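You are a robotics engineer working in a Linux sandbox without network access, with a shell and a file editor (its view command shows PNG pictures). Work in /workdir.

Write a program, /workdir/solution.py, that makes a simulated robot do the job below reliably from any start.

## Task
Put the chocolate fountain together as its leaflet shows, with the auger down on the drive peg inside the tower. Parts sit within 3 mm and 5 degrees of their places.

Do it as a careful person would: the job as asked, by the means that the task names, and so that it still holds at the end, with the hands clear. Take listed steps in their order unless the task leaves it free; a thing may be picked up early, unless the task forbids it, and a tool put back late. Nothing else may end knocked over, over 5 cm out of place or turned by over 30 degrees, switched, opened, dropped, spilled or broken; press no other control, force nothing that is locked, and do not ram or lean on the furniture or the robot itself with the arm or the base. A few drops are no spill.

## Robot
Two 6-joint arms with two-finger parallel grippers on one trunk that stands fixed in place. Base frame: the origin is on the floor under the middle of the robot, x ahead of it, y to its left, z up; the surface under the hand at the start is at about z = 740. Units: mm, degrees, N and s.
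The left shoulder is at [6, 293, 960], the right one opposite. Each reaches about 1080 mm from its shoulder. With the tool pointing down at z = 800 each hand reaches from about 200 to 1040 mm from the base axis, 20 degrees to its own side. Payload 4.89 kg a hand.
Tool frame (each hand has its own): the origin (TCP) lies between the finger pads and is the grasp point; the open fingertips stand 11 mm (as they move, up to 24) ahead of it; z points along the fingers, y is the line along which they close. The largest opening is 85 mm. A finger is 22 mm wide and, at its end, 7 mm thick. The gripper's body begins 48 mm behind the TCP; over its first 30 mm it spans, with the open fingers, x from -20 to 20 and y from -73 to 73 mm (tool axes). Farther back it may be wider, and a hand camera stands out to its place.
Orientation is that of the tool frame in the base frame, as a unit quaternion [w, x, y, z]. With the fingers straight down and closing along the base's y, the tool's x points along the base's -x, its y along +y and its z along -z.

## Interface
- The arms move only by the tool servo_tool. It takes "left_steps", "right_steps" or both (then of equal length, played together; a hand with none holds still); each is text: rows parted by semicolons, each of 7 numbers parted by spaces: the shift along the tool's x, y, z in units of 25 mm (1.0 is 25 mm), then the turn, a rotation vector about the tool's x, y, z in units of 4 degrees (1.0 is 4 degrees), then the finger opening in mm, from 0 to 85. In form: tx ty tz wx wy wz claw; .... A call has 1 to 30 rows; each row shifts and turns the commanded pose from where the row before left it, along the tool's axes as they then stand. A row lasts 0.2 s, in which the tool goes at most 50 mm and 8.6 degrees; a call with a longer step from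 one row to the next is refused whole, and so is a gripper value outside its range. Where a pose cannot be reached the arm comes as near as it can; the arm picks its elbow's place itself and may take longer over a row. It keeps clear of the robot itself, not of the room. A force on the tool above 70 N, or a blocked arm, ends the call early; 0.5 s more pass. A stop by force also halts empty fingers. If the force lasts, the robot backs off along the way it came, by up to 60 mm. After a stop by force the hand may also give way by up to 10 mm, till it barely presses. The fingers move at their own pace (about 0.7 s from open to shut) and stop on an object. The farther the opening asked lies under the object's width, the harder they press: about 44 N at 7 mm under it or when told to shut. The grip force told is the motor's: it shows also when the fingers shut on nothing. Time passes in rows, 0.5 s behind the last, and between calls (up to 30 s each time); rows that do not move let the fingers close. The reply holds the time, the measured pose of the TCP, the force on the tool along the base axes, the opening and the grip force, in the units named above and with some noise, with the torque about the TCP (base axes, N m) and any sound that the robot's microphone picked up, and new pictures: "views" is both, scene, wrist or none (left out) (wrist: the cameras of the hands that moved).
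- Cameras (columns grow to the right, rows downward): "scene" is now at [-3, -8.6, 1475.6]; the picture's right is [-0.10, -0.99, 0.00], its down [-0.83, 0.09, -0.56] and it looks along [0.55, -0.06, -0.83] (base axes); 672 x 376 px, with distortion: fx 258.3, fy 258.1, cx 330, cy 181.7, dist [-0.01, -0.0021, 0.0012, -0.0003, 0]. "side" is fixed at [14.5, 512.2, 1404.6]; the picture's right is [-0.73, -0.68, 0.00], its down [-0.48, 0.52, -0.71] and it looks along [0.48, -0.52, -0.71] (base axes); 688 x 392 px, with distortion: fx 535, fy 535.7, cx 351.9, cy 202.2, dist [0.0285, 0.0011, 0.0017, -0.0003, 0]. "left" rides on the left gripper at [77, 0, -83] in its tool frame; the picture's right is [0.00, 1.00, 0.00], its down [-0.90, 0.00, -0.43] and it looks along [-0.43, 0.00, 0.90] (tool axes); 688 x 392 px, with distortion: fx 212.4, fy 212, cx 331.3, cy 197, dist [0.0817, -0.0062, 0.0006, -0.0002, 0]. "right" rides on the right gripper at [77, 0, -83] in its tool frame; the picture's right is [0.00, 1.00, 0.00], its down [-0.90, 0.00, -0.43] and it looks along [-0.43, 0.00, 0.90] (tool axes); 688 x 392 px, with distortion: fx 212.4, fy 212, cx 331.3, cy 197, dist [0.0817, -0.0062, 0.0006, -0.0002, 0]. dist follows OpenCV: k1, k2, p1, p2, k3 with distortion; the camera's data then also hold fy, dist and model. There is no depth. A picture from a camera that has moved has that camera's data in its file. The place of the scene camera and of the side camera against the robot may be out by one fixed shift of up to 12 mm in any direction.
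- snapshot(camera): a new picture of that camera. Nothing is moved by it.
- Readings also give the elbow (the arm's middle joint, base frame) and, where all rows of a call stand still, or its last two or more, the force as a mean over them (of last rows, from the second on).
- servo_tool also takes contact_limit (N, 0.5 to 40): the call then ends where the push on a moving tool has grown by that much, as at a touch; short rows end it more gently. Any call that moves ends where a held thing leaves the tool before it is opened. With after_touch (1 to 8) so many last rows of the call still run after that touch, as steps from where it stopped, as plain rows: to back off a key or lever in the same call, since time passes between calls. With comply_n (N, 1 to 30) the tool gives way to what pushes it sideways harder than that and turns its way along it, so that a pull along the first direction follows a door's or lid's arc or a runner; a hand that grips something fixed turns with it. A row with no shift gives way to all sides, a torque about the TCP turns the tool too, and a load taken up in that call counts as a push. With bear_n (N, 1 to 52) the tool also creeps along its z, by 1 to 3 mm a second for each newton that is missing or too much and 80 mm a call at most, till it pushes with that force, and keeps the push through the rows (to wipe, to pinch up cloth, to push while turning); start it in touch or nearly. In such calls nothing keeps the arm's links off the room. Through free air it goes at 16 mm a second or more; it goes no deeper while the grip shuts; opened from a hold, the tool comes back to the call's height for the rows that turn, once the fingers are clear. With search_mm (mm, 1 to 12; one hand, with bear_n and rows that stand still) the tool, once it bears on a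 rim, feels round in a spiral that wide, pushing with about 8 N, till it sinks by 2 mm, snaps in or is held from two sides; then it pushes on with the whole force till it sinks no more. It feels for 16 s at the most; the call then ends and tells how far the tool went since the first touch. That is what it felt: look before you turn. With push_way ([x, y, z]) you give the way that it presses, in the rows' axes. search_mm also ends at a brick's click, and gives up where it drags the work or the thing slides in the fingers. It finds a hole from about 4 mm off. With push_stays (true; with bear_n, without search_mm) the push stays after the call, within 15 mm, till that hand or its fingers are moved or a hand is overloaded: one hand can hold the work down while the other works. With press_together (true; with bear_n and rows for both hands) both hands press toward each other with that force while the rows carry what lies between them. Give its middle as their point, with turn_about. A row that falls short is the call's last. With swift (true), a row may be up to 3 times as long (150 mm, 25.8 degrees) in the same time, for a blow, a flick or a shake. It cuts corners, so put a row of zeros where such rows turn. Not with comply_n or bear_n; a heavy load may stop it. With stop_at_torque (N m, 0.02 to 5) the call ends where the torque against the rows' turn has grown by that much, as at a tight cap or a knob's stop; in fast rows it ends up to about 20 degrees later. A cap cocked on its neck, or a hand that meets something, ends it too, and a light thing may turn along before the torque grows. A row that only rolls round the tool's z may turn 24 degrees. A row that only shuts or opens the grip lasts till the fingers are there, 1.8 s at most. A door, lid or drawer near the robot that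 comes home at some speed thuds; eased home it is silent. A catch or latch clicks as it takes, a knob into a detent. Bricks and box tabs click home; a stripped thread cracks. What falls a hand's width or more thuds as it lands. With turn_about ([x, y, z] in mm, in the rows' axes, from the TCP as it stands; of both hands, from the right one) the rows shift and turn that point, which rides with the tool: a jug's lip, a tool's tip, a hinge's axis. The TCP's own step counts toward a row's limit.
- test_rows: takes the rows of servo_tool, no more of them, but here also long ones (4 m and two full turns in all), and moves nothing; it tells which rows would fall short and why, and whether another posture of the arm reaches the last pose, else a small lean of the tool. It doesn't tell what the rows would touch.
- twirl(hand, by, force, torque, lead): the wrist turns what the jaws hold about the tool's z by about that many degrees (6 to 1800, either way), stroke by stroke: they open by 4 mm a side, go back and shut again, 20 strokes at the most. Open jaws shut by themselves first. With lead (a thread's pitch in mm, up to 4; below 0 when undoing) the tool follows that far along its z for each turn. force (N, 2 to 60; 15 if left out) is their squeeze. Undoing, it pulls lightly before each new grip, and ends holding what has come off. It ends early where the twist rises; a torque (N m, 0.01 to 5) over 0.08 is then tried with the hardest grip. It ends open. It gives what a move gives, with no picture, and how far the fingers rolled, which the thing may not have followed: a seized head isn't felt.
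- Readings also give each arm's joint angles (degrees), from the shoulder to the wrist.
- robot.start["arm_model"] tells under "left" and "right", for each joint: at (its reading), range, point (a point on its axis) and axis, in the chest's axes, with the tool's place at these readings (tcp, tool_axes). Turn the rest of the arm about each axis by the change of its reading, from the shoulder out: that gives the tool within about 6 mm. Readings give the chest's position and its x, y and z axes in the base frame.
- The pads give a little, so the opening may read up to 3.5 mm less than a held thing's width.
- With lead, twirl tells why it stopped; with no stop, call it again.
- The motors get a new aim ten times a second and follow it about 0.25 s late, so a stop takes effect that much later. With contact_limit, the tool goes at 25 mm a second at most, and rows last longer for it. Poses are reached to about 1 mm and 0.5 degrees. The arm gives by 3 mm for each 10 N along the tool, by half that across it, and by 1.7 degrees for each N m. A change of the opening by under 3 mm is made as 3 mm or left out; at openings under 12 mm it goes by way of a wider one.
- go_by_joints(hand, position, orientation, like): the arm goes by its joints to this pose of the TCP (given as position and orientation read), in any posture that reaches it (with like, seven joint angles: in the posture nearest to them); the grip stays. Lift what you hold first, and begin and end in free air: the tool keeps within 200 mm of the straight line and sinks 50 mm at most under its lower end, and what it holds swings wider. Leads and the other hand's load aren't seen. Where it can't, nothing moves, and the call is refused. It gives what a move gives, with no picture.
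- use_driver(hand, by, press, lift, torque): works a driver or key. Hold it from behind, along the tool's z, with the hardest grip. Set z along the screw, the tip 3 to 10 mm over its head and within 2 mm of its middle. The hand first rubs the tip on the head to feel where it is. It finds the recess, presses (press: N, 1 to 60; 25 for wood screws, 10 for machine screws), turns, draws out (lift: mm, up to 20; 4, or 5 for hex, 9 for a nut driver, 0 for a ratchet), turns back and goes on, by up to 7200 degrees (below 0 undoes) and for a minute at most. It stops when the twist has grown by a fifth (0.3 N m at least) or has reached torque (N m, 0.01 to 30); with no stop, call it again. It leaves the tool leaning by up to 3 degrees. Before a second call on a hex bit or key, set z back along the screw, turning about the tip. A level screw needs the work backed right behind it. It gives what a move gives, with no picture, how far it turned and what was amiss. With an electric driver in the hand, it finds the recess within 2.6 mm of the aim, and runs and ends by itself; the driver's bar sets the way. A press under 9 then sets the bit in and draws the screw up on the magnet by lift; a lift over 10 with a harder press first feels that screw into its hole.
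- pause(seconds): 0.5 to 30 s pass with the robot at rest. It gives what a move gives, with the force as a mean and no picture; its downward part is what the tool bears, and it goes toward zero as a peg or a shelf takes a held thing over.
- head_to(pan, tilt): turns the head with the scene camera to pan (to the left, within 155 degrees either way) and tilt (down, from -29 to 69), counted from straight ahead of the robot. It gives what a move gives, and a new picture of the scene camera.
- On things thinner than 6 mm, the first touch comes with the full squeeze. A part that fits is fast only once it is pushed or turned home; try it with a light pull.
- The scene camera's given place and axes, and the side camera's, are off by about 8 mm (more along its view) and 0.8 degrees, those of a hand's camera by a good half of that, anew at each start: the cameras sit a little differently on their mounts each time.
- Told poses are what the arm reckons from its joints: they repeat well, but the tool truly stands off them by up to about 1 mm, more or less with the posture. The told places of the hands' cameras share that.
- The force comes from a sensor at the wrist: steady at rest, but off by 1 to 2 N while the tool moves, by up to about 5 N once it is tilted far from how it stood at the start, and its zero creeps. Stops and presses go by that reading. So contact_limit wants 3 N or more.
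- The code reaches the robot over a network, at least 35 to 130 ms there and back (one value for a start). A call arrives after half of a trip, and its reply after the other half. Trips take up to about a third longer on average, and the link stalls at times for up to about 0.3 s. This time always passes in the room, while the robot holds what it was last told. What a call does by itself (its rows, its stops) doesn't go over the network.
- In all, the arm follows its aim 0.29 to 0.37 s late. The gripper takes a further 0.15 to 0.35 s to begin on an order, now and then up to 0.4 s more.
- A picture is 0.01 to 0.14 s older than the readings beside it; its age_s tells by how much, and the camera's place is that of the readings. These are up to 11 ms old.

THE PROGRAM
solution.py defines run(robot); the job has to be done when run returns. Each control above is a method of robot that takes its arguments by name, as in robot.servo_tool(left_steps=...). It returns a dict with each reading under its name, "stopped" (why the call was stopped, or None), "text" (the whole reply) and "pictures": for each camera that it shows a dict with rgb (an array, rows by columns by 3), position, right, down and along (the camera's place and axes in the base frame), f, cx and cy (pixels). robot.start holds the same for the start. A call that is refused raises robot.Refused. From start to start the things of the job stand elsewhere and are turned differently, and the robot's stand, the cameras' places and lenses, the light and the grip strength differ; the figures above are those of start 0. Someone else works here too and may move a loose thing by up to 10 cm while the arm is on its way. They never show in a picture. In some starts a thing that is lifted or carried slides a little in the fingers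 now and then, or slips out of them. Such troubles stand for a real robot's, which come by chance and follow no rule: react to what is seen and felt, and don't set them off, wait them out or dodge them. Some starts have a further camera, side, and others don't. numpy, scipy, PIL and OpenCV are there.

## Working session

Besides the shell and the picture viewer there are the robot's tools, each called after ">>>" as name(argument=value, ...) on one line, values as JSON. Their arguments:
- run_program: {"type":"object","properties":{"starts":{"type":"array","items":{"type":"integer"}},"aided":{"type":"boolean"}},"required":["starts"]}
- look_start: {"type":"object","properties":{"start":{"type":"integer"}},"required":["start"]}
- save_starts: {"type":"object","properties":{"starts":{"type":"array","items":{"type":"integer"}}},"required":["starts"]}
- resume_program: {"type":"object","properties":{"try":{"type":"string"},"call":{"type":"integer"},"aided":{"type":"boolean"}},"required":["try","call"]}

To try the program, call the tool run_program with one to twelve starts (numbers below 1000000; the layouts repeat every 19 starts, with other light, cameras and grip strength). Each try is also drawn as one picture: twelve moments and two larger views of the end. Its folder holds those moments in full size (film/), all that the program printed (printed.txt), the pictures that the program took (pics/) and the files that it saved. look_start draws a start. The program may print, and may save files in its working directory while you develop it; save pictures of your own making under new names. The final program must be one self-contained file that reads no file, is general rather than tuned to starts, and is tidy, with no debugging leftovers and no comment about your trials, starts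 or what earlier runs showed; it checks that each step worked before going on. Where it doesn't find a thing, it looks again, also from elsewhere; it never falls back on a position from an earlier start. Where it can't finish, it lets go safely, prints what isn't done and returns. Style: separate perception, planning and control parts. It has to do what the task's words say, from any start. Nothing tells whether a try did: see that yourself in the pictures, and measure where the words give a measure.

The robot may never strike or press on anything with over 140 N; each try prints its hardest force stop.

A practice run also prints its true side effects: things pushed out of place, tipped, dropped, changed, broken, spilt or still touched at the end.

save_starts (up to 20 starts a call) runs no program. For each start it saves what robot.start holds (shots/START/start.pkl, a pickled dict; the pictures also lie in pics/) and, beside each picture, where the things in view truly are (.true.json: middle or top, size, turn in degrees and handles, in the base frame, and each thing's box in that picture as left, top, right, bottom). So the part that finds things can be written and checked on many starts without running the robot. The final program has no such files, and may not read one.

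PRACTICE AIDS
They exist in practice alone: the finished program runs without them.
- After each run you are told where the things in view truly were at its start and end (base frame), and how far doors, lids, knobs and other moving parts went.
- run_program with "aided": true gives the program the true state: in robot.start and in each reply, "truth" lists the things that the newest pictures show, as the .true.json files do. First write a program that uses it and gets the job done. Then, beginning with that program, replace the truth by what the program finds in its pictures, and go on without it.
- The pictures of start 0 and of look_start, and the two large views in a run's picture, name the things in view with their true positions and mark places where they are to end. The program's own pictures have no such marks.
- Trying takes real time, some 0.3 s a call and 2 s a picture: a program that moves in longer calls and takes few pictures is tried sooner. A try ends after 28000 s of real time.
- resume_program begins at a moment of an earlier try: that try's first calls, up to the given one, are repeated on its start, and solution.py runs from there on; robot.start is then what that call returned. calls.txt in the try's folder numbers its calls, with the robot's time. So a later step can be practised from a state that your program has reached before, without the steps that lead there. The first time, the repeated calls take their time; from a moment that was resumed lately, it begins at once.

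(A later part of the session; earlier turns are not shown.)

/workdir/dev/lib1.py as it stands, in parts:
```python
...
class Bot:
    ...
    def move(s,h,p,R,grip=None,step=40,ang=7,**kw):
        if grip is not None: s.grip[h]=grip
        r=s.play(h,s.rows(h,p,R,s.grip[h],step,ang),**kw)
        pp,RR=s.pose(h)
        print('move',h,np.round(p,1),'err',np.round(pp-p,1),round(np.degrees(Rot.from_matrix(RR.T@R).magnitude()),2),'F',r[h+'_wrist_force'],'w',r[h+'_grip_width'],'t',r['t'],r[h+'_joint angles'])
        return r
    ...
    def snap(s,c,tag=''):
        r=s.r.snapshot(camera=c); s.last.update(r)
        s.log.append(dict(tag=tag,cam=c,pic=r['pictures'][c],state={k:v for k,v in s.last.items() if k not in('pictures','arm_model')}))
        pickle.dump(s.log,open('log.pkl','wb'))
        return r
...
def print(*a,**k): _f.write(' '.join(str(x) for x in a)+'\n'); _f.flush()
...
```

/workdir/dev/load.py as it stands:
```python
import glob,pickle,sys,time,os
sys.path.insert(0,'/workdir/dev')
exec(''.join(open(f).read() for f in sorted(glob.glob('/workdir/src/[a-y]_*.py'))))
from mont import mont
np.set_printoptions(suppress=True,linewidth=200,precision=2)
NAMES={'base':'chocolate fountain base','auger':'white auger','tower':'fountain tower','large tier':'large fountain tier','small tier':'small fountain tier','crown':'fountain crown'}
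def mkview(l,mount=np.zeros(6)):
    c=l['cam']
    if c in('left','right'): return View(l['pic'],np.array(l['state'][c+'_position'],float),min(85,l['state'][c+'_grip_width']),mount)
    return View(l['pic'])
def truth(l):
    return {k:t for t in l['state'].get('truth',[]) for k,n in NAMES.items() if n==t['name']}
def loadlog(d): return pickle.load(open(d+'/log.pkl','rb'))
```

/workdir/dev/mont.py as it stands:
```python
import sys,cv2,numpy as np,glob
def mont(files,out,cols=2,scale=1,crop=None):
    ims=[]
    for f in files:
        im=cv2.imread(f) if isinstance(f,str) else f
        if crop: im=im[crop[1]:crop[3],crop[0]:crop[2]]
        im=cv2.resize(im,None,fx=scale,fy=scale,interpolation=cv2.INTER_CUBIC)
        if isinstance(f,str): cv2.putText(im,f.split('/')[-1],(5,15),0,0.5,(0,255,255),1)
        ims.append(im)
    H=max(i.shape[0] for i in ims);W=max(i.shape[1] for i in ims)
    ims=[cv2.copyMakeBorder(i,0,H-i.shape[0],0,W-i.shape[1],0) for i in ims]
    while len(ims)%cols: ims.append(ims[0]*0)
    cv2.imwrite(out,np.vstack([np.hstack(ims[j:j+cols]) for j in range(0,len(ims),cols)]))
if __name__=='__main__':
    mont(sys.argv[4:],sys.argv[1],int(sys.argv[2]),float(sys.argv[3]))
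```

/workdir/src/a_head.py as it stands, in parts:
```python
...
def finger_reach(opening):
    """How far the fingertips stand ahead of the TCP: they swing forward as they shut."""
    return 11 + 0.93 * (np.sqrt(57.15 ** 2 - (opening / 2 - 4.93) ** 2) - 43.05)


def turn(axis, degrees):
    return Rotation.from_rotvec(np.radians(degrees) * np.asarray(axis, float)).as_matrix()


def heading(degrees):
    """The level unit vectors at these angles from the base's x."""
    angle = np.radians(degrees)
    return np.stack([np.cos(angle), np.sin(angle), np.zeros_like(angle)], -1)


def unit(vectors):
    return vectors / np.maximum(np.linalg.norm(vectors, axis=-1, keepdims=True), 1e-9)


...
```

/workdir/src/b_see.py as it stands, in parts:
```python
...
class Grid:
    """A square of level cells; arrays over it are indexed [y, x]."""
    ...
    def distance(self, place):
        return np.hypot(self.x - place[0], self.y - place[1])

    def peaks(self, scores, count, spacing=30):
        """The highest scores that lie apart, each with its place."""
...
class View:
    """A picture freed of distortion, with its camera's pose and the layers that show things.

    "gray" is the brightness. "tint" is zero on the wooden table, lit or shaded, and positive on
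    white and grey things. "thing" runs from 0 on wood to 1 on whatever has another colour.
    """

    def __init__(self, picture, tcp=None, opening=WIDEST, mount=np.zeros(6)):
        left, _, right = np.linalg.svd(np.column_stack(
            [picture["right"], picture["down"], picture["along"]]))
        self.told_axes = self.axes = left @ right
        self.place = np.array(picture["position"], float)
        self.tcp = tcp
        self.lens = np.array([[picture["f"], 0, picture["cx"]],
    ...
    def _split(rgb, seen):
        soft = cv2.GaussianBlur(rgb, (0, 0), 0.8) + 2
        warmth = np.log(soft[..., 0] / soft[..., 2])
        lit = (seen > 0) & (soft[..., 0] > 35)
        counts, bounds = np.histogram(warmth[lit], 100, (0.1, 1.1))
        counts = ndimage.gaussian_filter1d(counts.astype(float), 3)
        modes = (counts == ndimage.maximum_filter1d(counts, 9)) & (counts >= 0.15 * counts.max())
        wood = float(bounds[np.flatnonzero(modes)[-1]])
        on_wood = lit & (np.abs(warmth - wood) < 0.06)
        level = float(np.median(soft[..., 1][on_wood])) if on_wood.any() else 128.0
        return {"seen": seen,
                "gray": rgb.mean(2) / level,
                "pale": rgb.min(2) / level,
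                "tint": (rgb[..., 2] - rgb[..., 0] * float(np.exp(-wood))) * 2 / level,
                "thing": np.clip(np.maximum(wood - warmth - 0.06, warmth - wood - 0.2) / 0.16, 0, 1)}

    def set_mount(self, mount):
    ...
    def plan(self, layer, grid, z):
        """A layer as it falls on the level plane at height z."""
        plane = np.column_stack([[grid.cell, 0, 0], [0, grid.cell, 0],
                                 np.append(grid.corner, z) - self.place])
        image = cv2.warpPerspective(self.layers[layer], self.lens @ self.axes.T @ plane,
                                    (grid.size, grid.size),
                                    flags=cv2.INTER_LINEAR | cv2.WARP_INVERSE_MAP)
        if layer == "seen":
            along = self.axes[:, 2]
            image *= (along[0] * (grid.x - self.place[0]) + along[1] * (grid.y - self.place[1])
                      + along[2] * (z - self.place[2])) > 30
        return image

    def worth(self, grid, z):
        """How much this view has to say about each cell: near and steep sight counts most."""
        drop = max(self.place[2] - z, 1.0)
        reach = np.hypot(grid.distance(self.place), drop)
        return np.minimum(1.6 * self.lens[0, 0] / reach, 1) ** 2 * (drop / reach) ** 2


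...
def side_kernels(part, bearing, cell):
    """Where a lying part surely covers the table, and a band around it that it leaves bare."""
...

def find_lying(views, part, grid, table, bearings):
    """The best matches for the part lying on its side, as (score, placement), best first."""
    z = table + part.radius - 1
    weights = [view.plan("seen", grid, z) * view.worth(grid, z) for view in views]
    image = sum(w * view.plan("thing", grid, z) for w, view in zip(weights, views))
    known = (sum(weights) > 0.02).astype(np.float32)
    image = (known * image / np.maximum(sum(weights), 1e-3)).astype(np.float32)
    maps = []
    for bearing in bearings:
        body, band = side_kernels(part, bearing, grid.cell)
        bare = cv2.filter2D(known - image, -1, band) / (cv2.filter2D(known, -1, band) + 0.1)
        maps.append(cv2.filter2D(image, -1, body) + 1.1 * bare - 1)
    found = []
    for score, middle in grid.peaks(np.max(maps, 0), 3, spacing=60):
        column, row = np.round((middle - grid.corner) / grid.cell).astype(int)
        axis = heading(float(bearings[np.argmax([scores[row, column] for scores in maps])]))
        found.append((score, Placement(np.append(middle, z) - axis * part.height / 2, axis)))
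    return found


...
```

View /tmp/a.png

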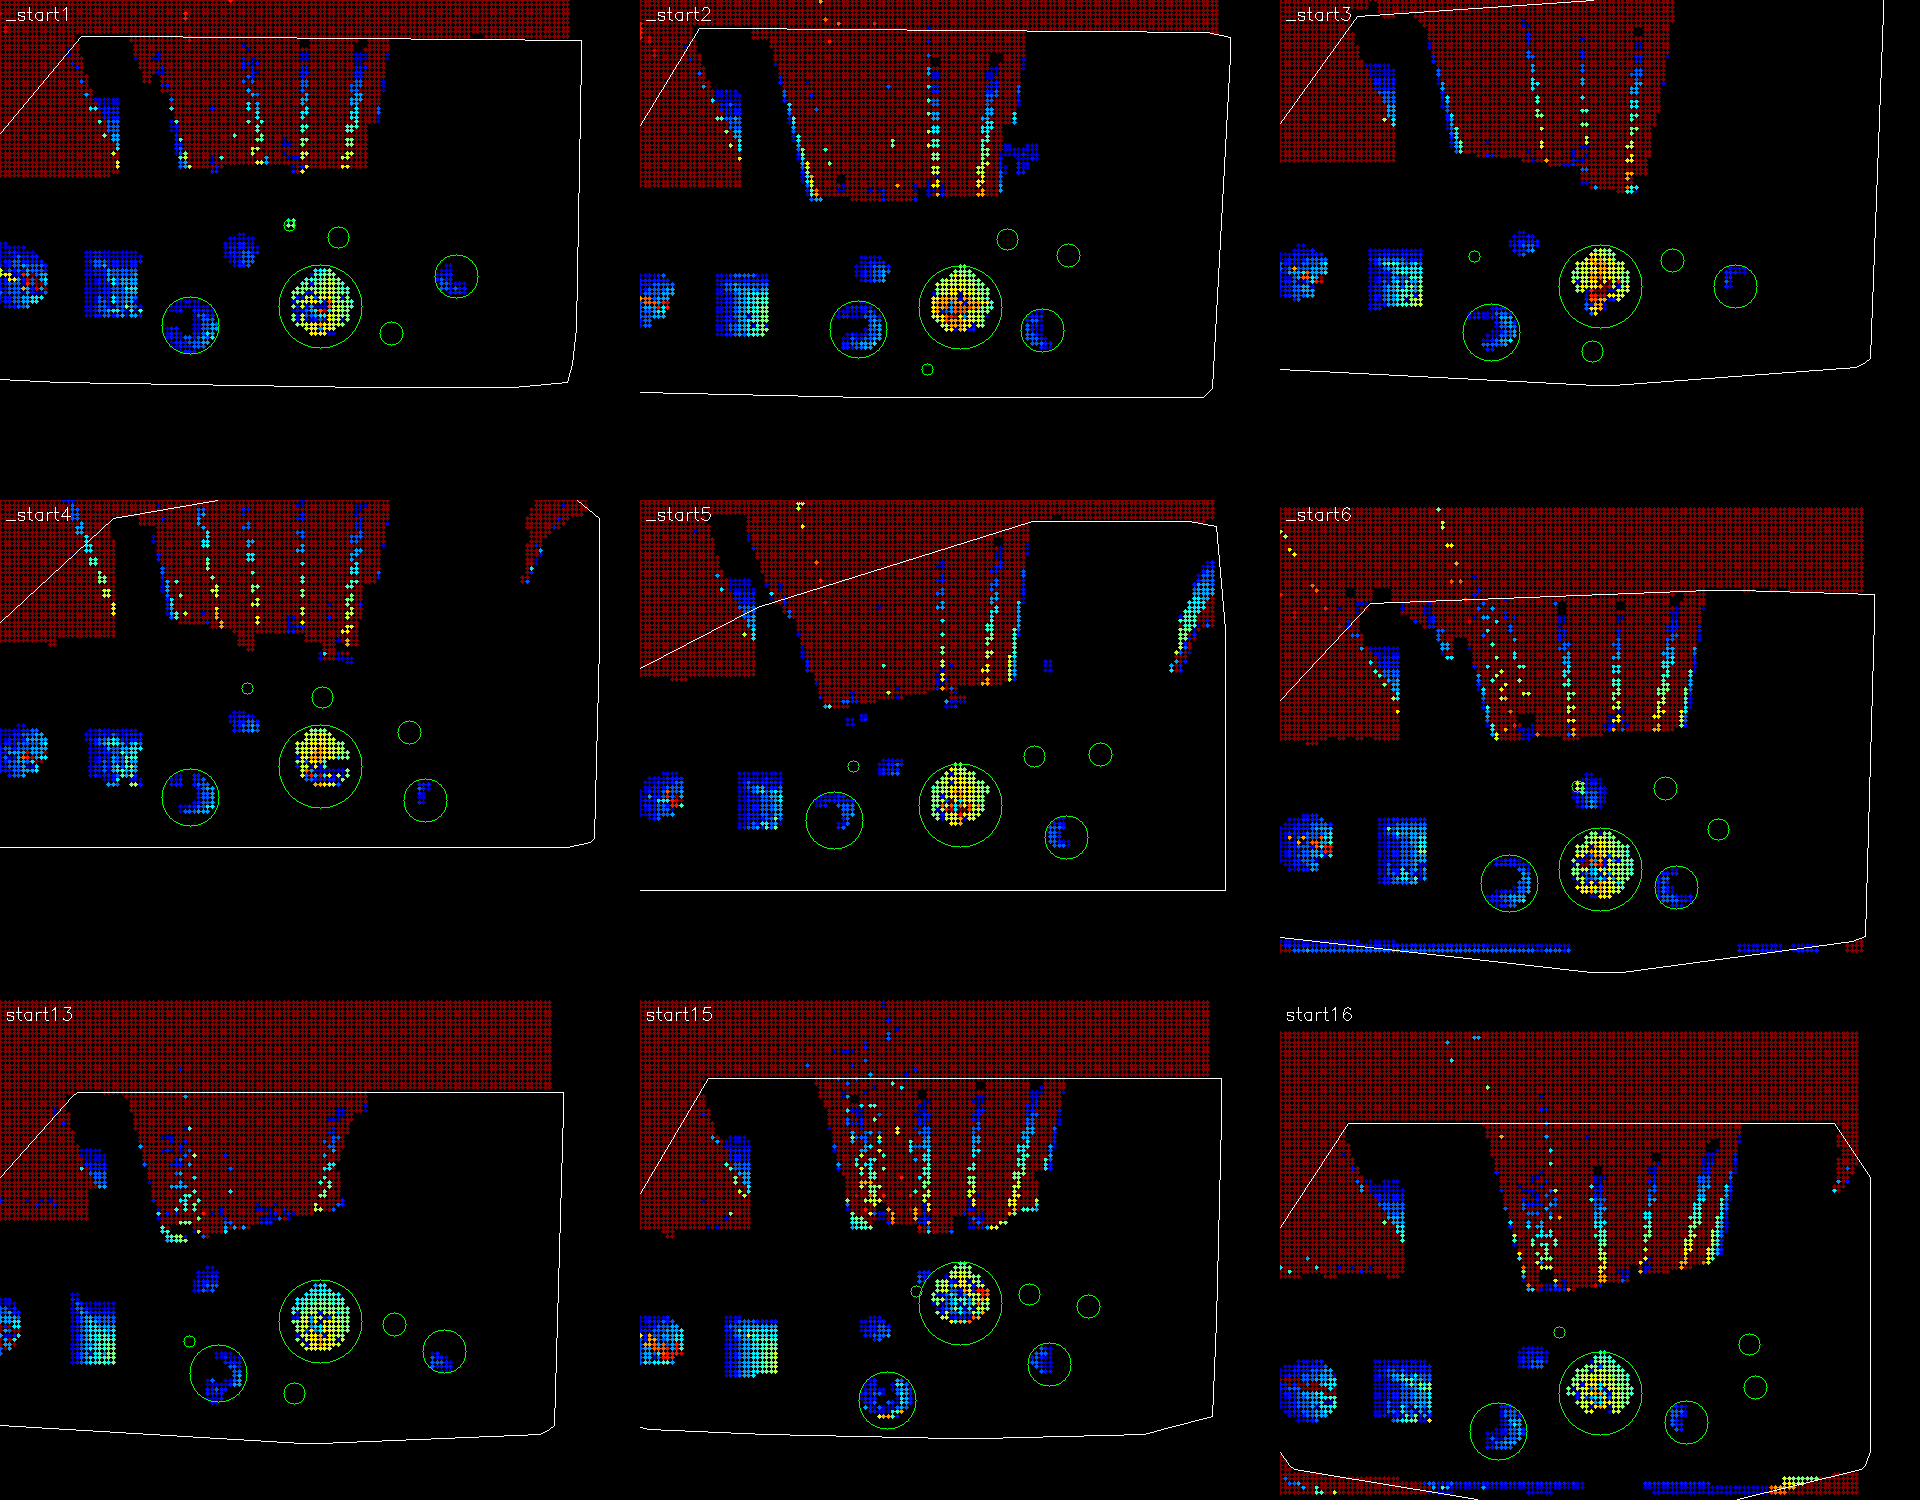

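```bash
cd /workdir; python - <<'EOF'
s=open('src/b_see.py').read()
s=s[:s.index('def find_lying(')]
s=s.replace('''        return {"seen": seen,
                "gray": rgb.mean(2) / level,
                "pale": rgb.min(2) / level,
                "tint": (rgb[..., 2] - rgb[..., 0] * float(np.exp(-wood))) * 2 / level,
                "thing": np.clip(np.maximum(wood - warmth - 0.06, warmth - wood - 0.2) / 0.16, 0, 1)}
''','''        thing = np.clip(np.maximum(wood - warmth - 0.06, warmth - wood - 0.2) / 0.16, 0, 1)
        return {"seen": seen, "gray": rgb.mean(2) / level, "pale": rgb.min(2) / level,
                "tint": (rgb[..., 2] - rgb[..., 0] * float(np.exp(-wood))) * 2 / level,
                "thing": thing,
                "wood": seen * (cv2.dilate(thing, np.ones((5, 5))) < 0.5)}
''')
s=s.replace('''        if layer == "seen":''','''        if layer in ("seen", "wood"):''')
s=s.replace('''    "gray" is the brightness. "tint" is zero on the wooden table, lit or shaded, and positive on
    white and grey things. "thing" runs from 0 on wood to 1 on whatever has another colour.
''','''    "gray" is the brightness and "pale" the weakest colour. "tint" is zero on the wooden table, lit
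    or shaded, and positive on white and grey things. "thing" runs from 0 on wood to 1 on whatever
    has another colour. "wood" marks what is surely bare table, "seen" what is to be used at all.
''')
s+='''def overlay(views, grid, z):
    """The views' mean "thing" layer on the plane at height z, and where any of them shows it."""
    weights = [view.plan("seen", grid, z) * view.worth(grid, z) for view in views]
    image = sum(w * view.plan("thing", grid, z) for w, view in zip(weights, views))
    known = sum(weights) > 0.02
    return np.float32(known * image / np.maximum(sum(weights), 1e-3)), np.float32(known)


def find_lying(views, part, grid, table, bearings, allowed=True):
    """The best matches for the part lying on its side, as (score, placement), best first."""
    z = table + part.radius - 1
    image, known = overlay(views, grid, z)
    maps = []
    for bearing in bearings:
        body, band = side_kernels(part, bearing, grid.cell)
        bare = cv2.filter2D(known - image, -1, band) / (cv2.filter2D(known, -1, band) + 0.1)
        maps.append(cv2.filter2D(image, -1, body) + 1.1 * bare - 1)
    found = []
    for score, middle in grid.peaks(np.max(maps, 0) * allowed, 3, spacing=60):
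        column, row = np.round((middle - grid.corner) / grid.cell).astype(int)
        axis = heading(float(bearings[np.argmax([scores[row, column] for scores in maps])]))
        found.append((score, Placement(np.append(middle, z) - axis * part.height / 2, axis)))
    return found


def table_edges(views, around, table):
    """The x of the table's front edge, and the y of its right end, where the wall stands."""
    grid = Grid(around, 900, 5)
    image, known = overlay(views, grid, table)
    pieces, _ = ndimage.label(ndimage.binary_opening((known > 0) & (image < 0.4), np.ones((5, 5))))
    top = pieces == np.bincount(pieces[grid.distance(around) < 300], minlength=2)[1:].argmax() + 1
    fronts = np.where(top, grid.x, np.inf).min(1)[np.abs(grid.y[:, 0] - around[1]) < 400]
    front = float(np.median(fronts))
    ends = np.where(top, grid.y, around[1]).min(0)[np.abs(grid.x[0] - front - 200) < 150]
    return front, float(np.median(ends)) if len(ends) else around[1]


def map_clutter(views, around, table, front, wall):
    """Columns (x, y, top) that enclose whatever stands on the table.

    A point is free where some view sees bare wood behind it.
    """
    grid = Grid(around, 640, 10)
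    taken = (grid.x > front + 25) & (grid.y > wall + 25)
    heights = np.zeros(taken.shape)
    for height in range(0, TALLEST, 20):
        for view in views:
            taken &= view.plan("wood", grid, table + height) < 0.99
        heights[taken] = height + 20
    at = heights > 0
    return np.column_stack([grid.x[at], grid.y[at], table + heights[at]])

'''
open('src/b_see.py','w').write(s)
EOF
cat > /tmp/t6.py <<'EOF'
exec(open('/workdir/dev/load.py').read())
M=pickle.load(open('/tmp/M.pkl','rb')); ims=[]
for d in sorted(glob.glob('/workdir/runs/00[67]_*')):
    L=loadlog(d); T=truth(L[0]); b=np.array([*T['base']['centre'][:2],740.])
    V=[mkview(l,M[d,l['cam']][0]) for l in L if l['tag'] in('calib','survey')]
    t0=time.time()
    e0=table_edges([mkview(l) for l in L[:3]],b,740); e=table_edges(V,b,740); t1=time.time()
    col=map_clutter(V,b,740,*e)
    im=np.zeros((400,640,3),np.uint8); px=lambda x,y:(int(320-(y-b[1])*.45),int(400-(x-150)*.45))
    for x,y,z in col: cv2.circle(im,px(x,y),2,tuple(int(c) for c in cv2.applyColorMap(np.uint8([[(z-740)/280*255]]),cv2.COLORMAP_JET)[0,0]),-1)
    cv2.polylines(im,[np.array([px(e[0],900),px(*e),px(1200,e[1])])],False,(255,255,255))
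    for p in (BASE,)+LEAFLET_ORDER: cv2.circle(im,px(*T[p.name]['centre'][:2]),int(p.radius*.45),(0,255,0))
    cv2.putText(im,d[-7:],(5,20),0,.6,(255,255,255)); ims.append(im)
    print(d[-7:],e0,e,len(col),round(t1-t0,1),round(time.time()-t1,1))
mont(ims,'/tmp/a.png',3,0.9)
for n in range(19):
    s=pickle.load(open(f'/workdir/shots/{n}/start.pkl','rb'))
    import json
    T={t['name']:t for f in glob.glob(f'/workdir/shots/{n}/pics/*.true.json') for j in [json.load(open(f))] for t in (j if isinstance(j,list) else j.get('things',j))}
    V=[mkview(dict(cam=c,pic=p,state=s)) for c,p in s['pictures'].items() if c!='side']
    f,w=table_edges(V,T[NAMES['base']]['centre'],740); pg=T['drying peg']['centre']; print(n,f-pg[0],w-pg[1],end=' | ')
EOF
python /tmp/t6.py | sed 's/array//g'
```

```text
_start1 (436.0, -626.0) (441.0, -626.0) 4730 0.2 8.3
_start2 (383.0, -629.0) (393.0, -624.0) 5157 0.1 9.0
_start3 (430.0, -580.0) (440.0, -575.0) 5177 0.1 9.1
_start4 (484.0, -621.0) (489.0, -626.0) 5001 0.1 8.6
_start5 (388.0, -645.0) (393.0, -620.0) 5511 0.1 10.0
_start6 (276.0, -581.0) (291.0, -571.0) 5011 0.1 8.7
start13 (331.0, -660.0) (341.0, -675.0) 4927 0.1 8.4
start15 (291.0, -631.0) (316.0, -626.0) 5738 0.1 9.7
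start16 (202.0, -583.0) (192.0, -573.0) 5307 0.1 9.3
0 -273.0 -742.0 | 1 -269.0 -746.0 | 2 -272.0 -749.0 | 3 -275.0 -750.0 | 4 -271.0 -741.0 | 5 -267.0 -765.0 | 6 -333.0 -623.0 | 7 -283.0 -742.0 | 8 -264.0 -751.0 | 9 -268.0 -747.0 | 10 -296.0 -736.0 | 11 -268.0 -748.0 | 12 -275.0 -749.0 | 13 -315.0 -758.0 | 14 -265.0 -750.0 | 15 -231.0 -758.0 | 16 -253.0 -753.0 | 17 -268.0 -745.0 | 18 -280.0 -745.0 | 
```

View /tmp/a.png

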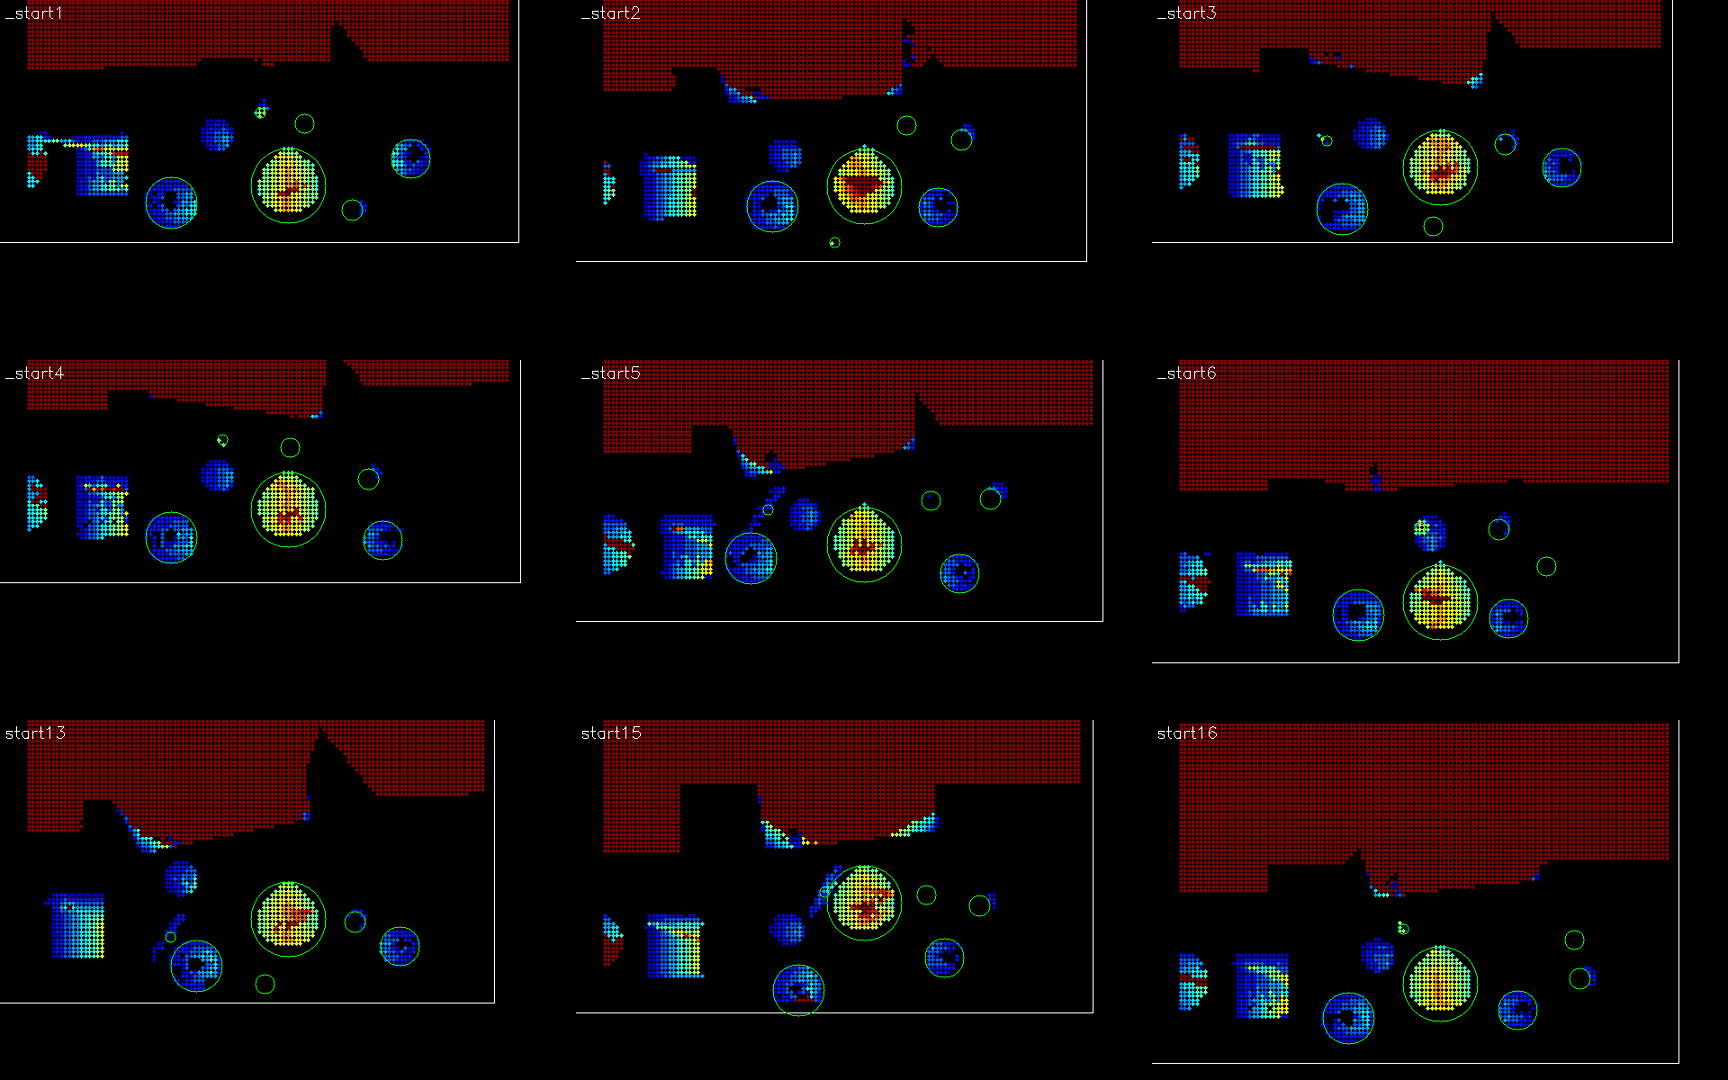

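```bash
cd /workdir; cat > src/c_plan.py <<'EOF'

# ======================================================================================
# Planning
# ======================================================================================
# A pose is (x, y, z, yaw, lean_x, lean_y): the TCP's place; the fingers, pointing down, are turned
# by yaw about the vertical and then leaned by the rotation vector (lean_x, lean_y, 0).

ROOMY = 22.0  # the clearance kept wherever there is a choice


def pose_at(place, yaw=0.0):
    return np.array([*place, yaw, 0.0, 0.0])


def axes_of(poses):
    rows = np.radians(np.atleast_2d(poses))
    lean = Rotation.from_rotvec(np.column_stack([rows[:, 4:], np.zeros(len(rows))]))
    axes = (lean * Rotation.from_rotvec(rows[:, 3:4] * UP)).as_matrix() @ FINGERS_DOWN
    return axes if np.ndim(poses) == 2 else axes[0]


def pose_of(place, axes):
    hinge = np.cross(-UP, axes[:, 2])
    angle = np.degrees(np.arctan2(np.linalg.norm(hinge), -axes[2, 2]))
    spin = turn(unit(hinge), -angle) @ axes @ FINGERS_DOWN
    return np.array([*place, np.degrees(np.arctan2(spin[1, 0], spin[0, 0])),
                     *(angle * unit(hinge)[:2])])


def moved(pose, shift):
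    return pose + np.append(shift, np.zeros(3))


def at_height(pose, z):
    return moved(pose, (z - pose[2]) * UP)


def backed(pose, distance):
    """The pose drawn back along the fingers."""
    return moved(pose, -distance * axes_of(pose)[:, 2])


def between(start, goal, step=25.0, angle=7.0):
    change = goal - start
    count = max(np.linalg.norm(change[:3]) / step, np.linalg.norm(change[3:]) / angle)
    return np.linspace(start, goal, int(count) + 2)


def looking_at(target, distance, yaw, pitch):
    """The pose whose camera looks at the target from this far, `pitch` degrees off the vertical."""
    axes = turn(UP, yaw) @ turn([0, 1, 0], CAMERA_PITCH - pitch) @ FINGERS_DOWN
    return pose_of(target - axes @ (CAMERA_PLACE + distance * CAMERA_AXES[:, 2]), axes)


def camera_over(place, z, yaw):
    """The upright pose, at height z, whose camera is straight over the place."""
    return pose_at(np.append(place[:2], z) + CAMERA_PLACE[0] * heading(float(yaw)), yaw)


def hand_spheres(opening):
    """Spheres (x, y, z, radius) in the tool's frame that make up the hand and its camera."""
    half, tip = opening / 2, finger_reach(opening)
    spheres = [(82, 0, -95, 22), (55, 0, -115, 12), (-45, 0, -115, 22), (0, 0, -115, 40),
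               (0, 0, -155, 42), (0, 0, -200, 44)]
    for side in (-1, 1):
        spheres += [(x, side * (half + 3.5), tip - back, 3.5) for x in (-7.5, 7.5)
                    for back in (3.5, 14)]
        spheres += [(0, side * (half + 5), tip - 30, 11), (0, side * (half + 15), tip - 52, 17),
                    (0, side * (36 + 0.4 * half), tip - 78, 20), (0, side * 48, -92, 20),
                    (0, side * 18, -74, 25)]
    return np.array(spheres, float)


def part_spheres(part, placement):
    """Spheres that stand in for a part, in the frame in which its placement is given."""
    first = unit(np.cross(placement.axis, [0.31, 0.95, 0.0]) + 1e-6)
    second = np.cross(placement.axis, first)
    if part.radius < 30:
        return np.array([[*(placement.foot + height * placement.axis), part.radius]
                         for height in np.arange(part.radius / 2, part.height, part.radius)])
    rim = heading(np.arange(0, 360, 30.0))[:, :2] @ [first, second] * (part.radius - 12)
    return np.column_stack([placement.foot + 10 * placement.axis + rim, np.full(len(rim), 15.0)])


class Arm:
    """The geometry of one arm, solved for the elbow-up posture in which it starts."""

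    def __init__(self, model, chest):
        points, axes = np.array(model["point"]) + chest, np.array(model["axis"])
        wrist = points[5] + axes[5] * ((points[6] - points[5]) @ axes[5])
        self.root = points[0]
        self.offset = (wrist - self.root) @ axes[1]
        self.upper = np.linalg.norm(np.cross(points[3] - points[1], axes[1]))
        self.fore = np.linalg.norm(np.cross(points[4] - points[3], axes[1]))
        self.link = np.linalg.norm(wrist - points[5])
        self.tool = np.linalg.norm(np.array(model["tcp"]) + chest - wrist)

    def bearing(self, place):
        """The yaw that leaves the last joint in the middle of its range over this place."""
        x, y = place[0] - self.root[0], place[1] - self.root[1]
        return np.degrees(np.arctan2(y, x) - np.arcsin(np.clip(self.offset / np.hypot(x, y), -1, 1)))

    def solve(self, poses):
        """For each pose: the degrees left to the nearest joint limit, and the links as spheres."""
        axes = axes_of(poses)
        wrist = poses[:, :3] - self.tool * axes[:, :, 2]
        ahead = heading(self.bearing(wrist.T))
        across = np.cross(UP, ahead)
        link = unit(np.cross(axes[:, :, 2], across))
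        knuckle = wrist - self.link * link
        hand_joint = knuckle - self.offset * across
        out, up = ((hand_joint - self.root) * ahead).sum(1), hand_joint[:, 2] - self.root[2]
        bend = np.arccos(np.clip((out ** 2 + up ** 2 - self.upper ** 2 - self.fore ** 2)
                                 / (2 * self.upper * self.fore), -1, 1))
        rise = np.arctan2(up, out) + np.arctan2(self.fore * np.sin(bend),
                                                self.upper + self.fore * np.cos(bend))
        elbow = self.root + self.upper * (np.cos(rise)[:, None] * ahead + np.sin(rise)[:, None] * UP)
        roll = np.arccos(np.clip(-(link * axes[:, :, 0]).sum(1), -1, 1))
        sideways = np.arcsin(np.abs((axes[:, :, 2] * across).sum(1)))
        slack = np.min([np.degrees(bend) - 20, 150 - np.degrees(bend), 165 - np.degrees(roll),
                        62 - np.degrees(sideways), out - 120], 0)
        inward = self.offset * across
        links = [(wrist, 48), (knuckle, 48), (knuckle - 35 * link, 42), (hand_joint, 45),
                 (hand_joint - 0.2 * inward, 42), (hand_joint + 0.5 * inward, 45), (elbow, 70)]
        links += [(elbow + share * (hand_joint - elbow), 48) for share in (0.2, 0.4, 0.6, 0.8)]
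        links += [(self.root + inward + share * (elbow - self.root), 65)
                  for share in (0, 0.25, 0.5, 0.75, 1)]
        return slack, np.stack([np.column_stack([at, np.full(len(at), radius)])
                                for at, radius in links], 1)

    def body(self, poses, carried):
        """The joint slack, and all spheres of the arm and of what rides on its tool."""
        slack, links = self.solve(poses)
        centres = poses[:, None, :3] + carried[:, :3] @ axes_of(poses).transpose(0, 2, 1)
        radii = np.broadcast_to(carried[:, 3:], centres.shape[:2] + (1,))
        return slack, np.concatenate([links, np.concatenate([centres, radii], 2)], 1)


class Room:
    """What an arm has to keep clear of: the table, the wall, upright cylinders and spheres."""

    def __init__(self, table, wall, cylinders, spheres):
        self.table, self.wall = table, wall
        self.cylinders = np.asarray(cylinders, np.float32).reshape(-1, 5)  # x, y, radius, low, high
        self.spheres = np.asarray(spheres, np.float32).reshape(-1, 4)

    def clearance(self, body):
        """The least gap between the room and each set of spheres, counted up to 60 mm."""
        gaps = []
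        for spheres in np.float32(body):
            x, y, z, radius = spheres.T
            gap = min(60.0, (z - radius).min() - self.table, (y - radius).min() - self.wall)
            if len(self.spheres):
                reach = np.linalg.norm(spheres[:, None, :3] - self.spheres[:, :3], axis=2)
                gap = min(gap, (reach - radius[:, None] - self.spheres[:, 3]).min() - 20)
            x, y, z, radius = spheres[z - radius < self.table + TALLEST + 60].T[:, :, None]
            if len(x) and len(self.cylinders):
                cx, cy, size, low, high = self.cylinders.T
                level = np.maximum(np.hypot(x - cx, y - cy) - size, 0)
                plumb = np.maximum(np.maximum(low - z, z - high), 0)
                gap = min(gap, (np.hypot(level, plumb) - radius).min())
            gaps.append(gap)
        return np.array(gaps)


class Planner:
    """Judges poses and finds ways for one arm, with a given opening and load, in a given room."""

    def __init__(self, arm, room, opening=WIDEST, load=np.zeros((0, 4))):
        self.arm, self.room = arm, room
        self.hand = hand_spheres(opening)
        self.loaded = np.concatenate([self.hand, load])

    def gaps(self, poses, loaded=False):
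        """The clearance at each pose; minus infinity where the arm does not reach it."""
        slack, body = self.arm.body(np.atleast_2d(poses), self.loaded if loaded else self.hand)
        gaps = np.full(len(slack), -np.inf)
        gaps[slack > 0] = self.room.clearance(body[slack > 0])
        return gaps

    def merit(self, poses):
        """The least clearance of these poses, and a merit that also prefers an easy posture."""
        poses = np.atleast_2d(poses)
        gap = self.gaps(poses).min()
        twist = np.abs(poses[:, 3] - self.arm.bearing(poses.T)).max()
        slack = self.arm.solve(poses)[0].min()
        return gap, min(gap, ROOMY + 8) + 0.2 * min(slack, 25) - 0.04 * twist

    def route(self, start, goal):
        """The corners of a clear way: straight if there is room, else up, across and down."""
        if self.gaps(between(start, goal), loaded=True).min() >= ROOMY:
            return [goal]
        best, best_gap = None, 2.0
        heights = {start[2], goal[2], *(self.room.table + np.arange(120, 441, 20))}
        for z in sorted(heights, key=lambda z: (round(abs(z - start[2]) + abs(z - goal[2])), z)):
            first, second = at_height(start, z), at_height(goal, z)
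            gap = self.gaps(between(first, second), loaded=True).min()
            for end, corner in ((start, first), (goal, second)):
                if gap > best_gap:
                    shaft = self.gaps(between(end, corner))
                    if shaft[1:].min() < min(shaft[0] - 2, ROOMY / 2) or np.isinf(shaft[-1]):
                        gap = -np.inf
            if gap > best_gap:
                best, best_gap = [first, second, goal], gap
            if gap >= ROOMY:
                break
        return best

EOF
cat > src/d_ctrl.py <<'EOF'

# ======================================================================================
# Control
# ======================================================================================


class Setback(Exception):
    """A step did not work out; the job looks around again and goes on from what it sees."""


class Hand:
    """Moves one arm, works its fingers and takes its camera's pictures."""

    def __init__(self, robot, side, readings):
        self.robot, self.side, self.readings = robot, side, readings
        self.arm = Arm(robot.start["arm_model"][side], np.array(robot.start["chest position"]))
        self.order = min(self.opening, WIDEST)
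        self.mount = np.zeros(6)

    def read(self, name):
        return np.array(self.readings[f"{self.side}_{name}"], float)

    @property
    def opening(self):
        return float(self.read("grip_width"))

    @property
    def pose(self):
        axes = Rotation.from_quat(np.roll(self.read("orientation"), -1)).as_matrix()
        return pose_of(self.read("position"), axes)

    def body(self):
        return self.arm.body(self.pose[None], hand_spheres(min(self.opening, WIDEST)))[1][0]

    def view(self, picture=None):
        if picture is None:
            reply = self.robot.snapshot(camera=self.side)
            self.readings.update(reply)
            picture = reply["pictures"][self.side]
        return View(picture, self.read("position"), min(self.opening, WIDEST), self.mount)

    def _play(self, poses, **options):
        """Go through the poses, one a row. Tells whether an expected stop ended it early."""
        axes = axes_of(poses)
        back = axes[:-1].transpose(0, 2, 1)
        shifts = (back @ np.diff(poses[:, :3], axis=0)[:, :, None])[:, :, 0] / 25
        turns = np.degrees(Rotation.from_matrix(back @ axes[1:]).as_rotvec()) / 4
        rows = [" ".join(f"{value:.4f}" for value in (*shift, *spin, self.order))
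                for shift, spin in zip(shifts, turns)]
        for first in range(0, len(rows), 30):
            reply = self.robot.servo_tool(**{f"{self.side}_steps": "; ".join(rows[first:first + 30])},
                                          **options)
            self.readings.update(reply)
            reason = reply["stopped"]
            if reason:
                if not options or "left the tool" in reason:
                    raise Setback(reason)
                return True
        return False

    def follow(self, corners, speed=200.0):
        """Go through the corners in free air, easing into and out of each."""
        poses = [self.pose]
        for corner in corners:
            start, change = poses[-1], corner - poses[-1]
            rows = max(np.linalg.norm(change[:3]) / (0.2 * speed),
                       np.linalg.norm(change[3:]) / min(7.5, speed / 20))
            if rows > 0.01:
                count = int(np.ceil(rows)) + 2
                pace = np.minimum(np.minimum(np.arange(1, count + 1), np.arange(count, 0, -1)), 3)
                pace = pace if pace.sum() >= 3 * rows else np.ones(count)
                poses += list(start + np.outer(np.cumsum(pace) / pace.sum(), change))
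        if len(poses) > 1:
            self._play(np.array(poses))
        if np.linalg.norm(self.pose[:3] - corners[-1][:3]) > 8:
            raise Setback(f"the {self.side} arm fell short")

    def settle(self, goal):
        """Take out what is left of the error after a move."""
        for _ in range(3):
            error = np.abs(self.pose - goal)
            if error[:3].max() < 0.35 and error[3:].max() < 0.2:
                break
            self._play(np.array([self.pose, goal, goal]))

    def feel(self, goal, force=5.0, step=5.0):
        """Go straight toward the goal until something is touched; tells whether it was."""
        return self._play(between(self.pose, goal, step), contact_limit=force)

    def grip(self, opening):
        self.order = float(opening)
        self._play(np.array([self.pose] * 4))

    def stand_still(self, rows=3, **options):
        return self._play(np.array([self.pose] * (rows + 1)), **options)

EOF
cat > dev/wrap.py <<'EOF'

# ---- development logging (never part of the final program)
import pickle as _pk, time as _time, traceback as _tb
_f=open('dbg.txt','w'); _log=[]
np.set_printoptions(suppress=True,linewidth=250,precision=2)
def dbg(*a): _f.write(' '.join(str(x) for x in a)+'\n'); _f.flush()
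_print=print
def print(*a): _print(*a); dbg('PRINT',*a)
def said(r): return [l for l in r['text'].split('\n') if l and not l.startswith(('t:','left_','right_','chest','head','left joints','right joints'))]
class _Spy:
    def __init__(s,r): s.r=r; s.start=r.start; s.Refused=r.Refused; s.n=0; s.state=dict(r.start); s.keep(r.start,'start')
    def keep(s,rep,tag):
        for c,p in (rep.get('pictures') or {}).items():
            _log.append(dict(tag=tag,cam=c,pic=p,state={k:v for k,v in s.state.items() if k not in('pictures','arm_model')}))
    def __getattr__(s,name):
        def call(**kw):
            rep=getattr(s.r,name)(**kw); s.n+=1
            if name=='test_rows': dbg(s.n,name,rep.get('text')); return rep
            s.state.update(rep); fr=_tb.extract_stack()[:-1]; tag='/'.join(x.name for x in fr[-5:] if x.name not in('_play','run','call','<module>','_run','<listcomp>'))
            s.keep(rep,'%d %s'%(s.n,tag))
            h='left' if 'left_steps' in kw or kw.get('camera')=='left' else 'right'
            o={k:v for k,v in kw.items() if not k.endswith('_steps')}
            dbg(s.n,'t',rep.get('t'),tag,h[0],o or '',rep.get(h+'_position'),'w',rep.get(h+'_grip_width'),'F',rep.get(h+'_wrist_force'),rep.get(h+'_wrist_torque') if o and 'camera' not in o else '',('#%d'%(len(_log)-1)) if rep.get('pictures') else '',(rep.get('stopped') or '')[:60],said(rep) if o and 'camera' not in o and 'contact_limit' not in o else '')
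            return rep
        return call
def _show(x):
    if isinstance(x,(tuple,list)): return '('+','.join(_show(y) for y in x[:4])+')'
    if isinstance(x,Part): return x.name
    if isinstance(x,(float,np.floating)): return '%.2f'%x
    if isinstance(x,np.ndarray): return str(x) if x.size<8 else 'arr'
    if isinstance(x,(int,bool,str)) or x is None: return str(x)
    return '.'
def _trace(name):
    g=globals(); f=g.get(name)
    if f is None: return
    def w(*a,**k):
        r=f(*a,**k); dbg('   ',name,_show([x for x in a if isinstance(x,(Part,np.ndarray))][:2]),'->',_show(r)); return r
    g[name]=w
for _n in('measure_standing','calibrate_mount','find_lying','table_edges','find_standing','find_base'): _trace(_n)
_run=run
def run(robot):
    try: _run(_Spy(robot))
    except Exception: dbg(_tb.format_exc()); raise
    finally: _pk.dump(_log,open('log.pkl','wb'))
EOF
cat > /tmp/t7.py <<'EOF'
exec(open('/workdir/dev/load.py').read())
s=pickle.load(open('/workdir/shots/0/start.pkl','rb')); print([k for k in s if k!='pictures'])
A={h:Arm(s['arm_model'][h],np.array(s['chest position'])) for h in('left','right')}
print(vars(A['left']),vars(A['right']))
L=loadlog('/workdir/runs/006_start4')
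for l in L[4:24:2]:
    h=l['cam']; st=l['state']; p=pose_of(np.array(st[h+'_position']),Rotation.from_quat(np.roll(st[h+'_orientation'],-1)).as_matrix())
    sl,sp=A[h].solve(p[None]); print(p,sl,st[h+'_joint angles'],st[h+'_elbow'],sp[0,-1,:3])
v=mkview(L[5]); g=Grid((600,0),640,10)
t=time.time()
for i in range(20): v.plan('wood',g,800)
print((time.time()-t)/20,v.layers['wood'].dtype,cv2.getNumThreads())
t=time.time()
for i in range(20): v.plan('gray',g,800)
print((time.time()-t)/20)
EOF
python /tmp/t7.py
```

```text
['stopped', 'text', 't', 'left_position', 'left_orientation', 'left_wrist_force', 'left_wrist_torque', 'left_grip_width', 'left_gripper_force', 'left_joint angles', 'left_elbow', 'right_position', 'right_orientation', 'right_wrist_force', 'right_wrist_torque', 'right_grip_width', 'right_gripper_force', 'right_joint angles', 'right_elbow', 'chest position', 'chest axes', 'head pan, tilt', 'arm_model']
{'root': array([ 60. , 419.9, 960.1]), 'offset': np.float64(-133.9938), 'upper': np.float64(425.01556728019364), 'fore': np.float64(391.9745991586825), 'link': np.float64(99.97667110242253), 'tool': np.float64(242.02000086708603)} {'root': array([  60. , -420.1,  960.1]), 'offset': np.float64(133.96006000000006), 'upper': np.float64(424.972788504683), 'fore': np.float64(392.0415774045683), 'link': np.float64(99.99865079089817), 'tool': np.float64(242.0500410696432)}
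[ 589.5   168.4  1060.3     0.11   -0.11    0.23] [60.91] [12.1, 11.7, 0.0, 89.1, 100.7, 89.9, 12.2] [143.1, 394.9, 1376.1] [ 116.3   270.75 1376.25]
[ 787.5   -27.   1059.8     0.11    0.     -0.34] [-16.78] [22.6, 64.8, 0.0, 1.1, 66.2, 90.1, 22.7] [412.0, 266.1, 1140.9] [ 360.59  149.84 1148.  ]
[663.3  -68.4  934.9   69.89  -0.58   0.43] [42.43] [28.8, 42.1, 0.0, 62.4, 104.4, 89.3, 98.8] [305.8, 277.0, 1275.1] [ 245.09  165.14 1275.43]
[703.3  -50.4  932.1   -0.12  -0.09  25.54] [-11.14] [23.4, 69.0, 0.0, 9.4, 54.8, 80.1, 21.2] [420.9, 256.0, 1111.8] [ 371.58  138.89 1110.24]
[654.2  -50.2  926.    -0.34  -0.11   0.69] [47.23] [28.0, 40.0, 0.0, 67.3, 106.8, 89.6, 27.7] [298.0, 284.9, 1285.0] [ 238.47  173.11 1285.42]
[ 788.9  -271.6  1060.3     0.11   -0.11    0.11] [36.74] [1.1, 34.5, 0.0, 56.7, 91.1, 90.1, 1.1] [300.0, -408.2, 1310.1] [ 297.53 -281.23 1310.59]
[622.5  -51.4  993.5   -0.     0.11   0.46] [60.31] [21.7, 25.6, 0.0, 80.3, 105.5, 89.8, 21.7] [228.1, -346.1, 1343.1] [ 181.02 -227.92 1343.47]
[663.   -33.2  934.7  -70.21   0.54   0.18] [56.74] [21.7, 33.7, 0.0, 76.7, 110.4, 89.5, 91.9] [276.9, -325.9, 1313.9] [ 229.56 -208.39 1313.62]
[609.1  -50.9  931.2   -0.    -0.11 -16.44] [49.97] [24.8, 23.0, 0.0, 100.0, 138.0, 96.8, 23.8] [208.1, -343.9, 1351.1] [ 154.55 -228.83 1351.28]
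[843.8  110.6  923.3   -0.34  -0.34   0.  ] [23.25] [12.3, 53.6, 0.0, 43.2, 96.9, 89.8, 12.0] [393.1, 340.0, 1212.0] [ 365.88  216.14 1212.12]
0.00015026330947875977 float32 2
0.00010683536529541016
```

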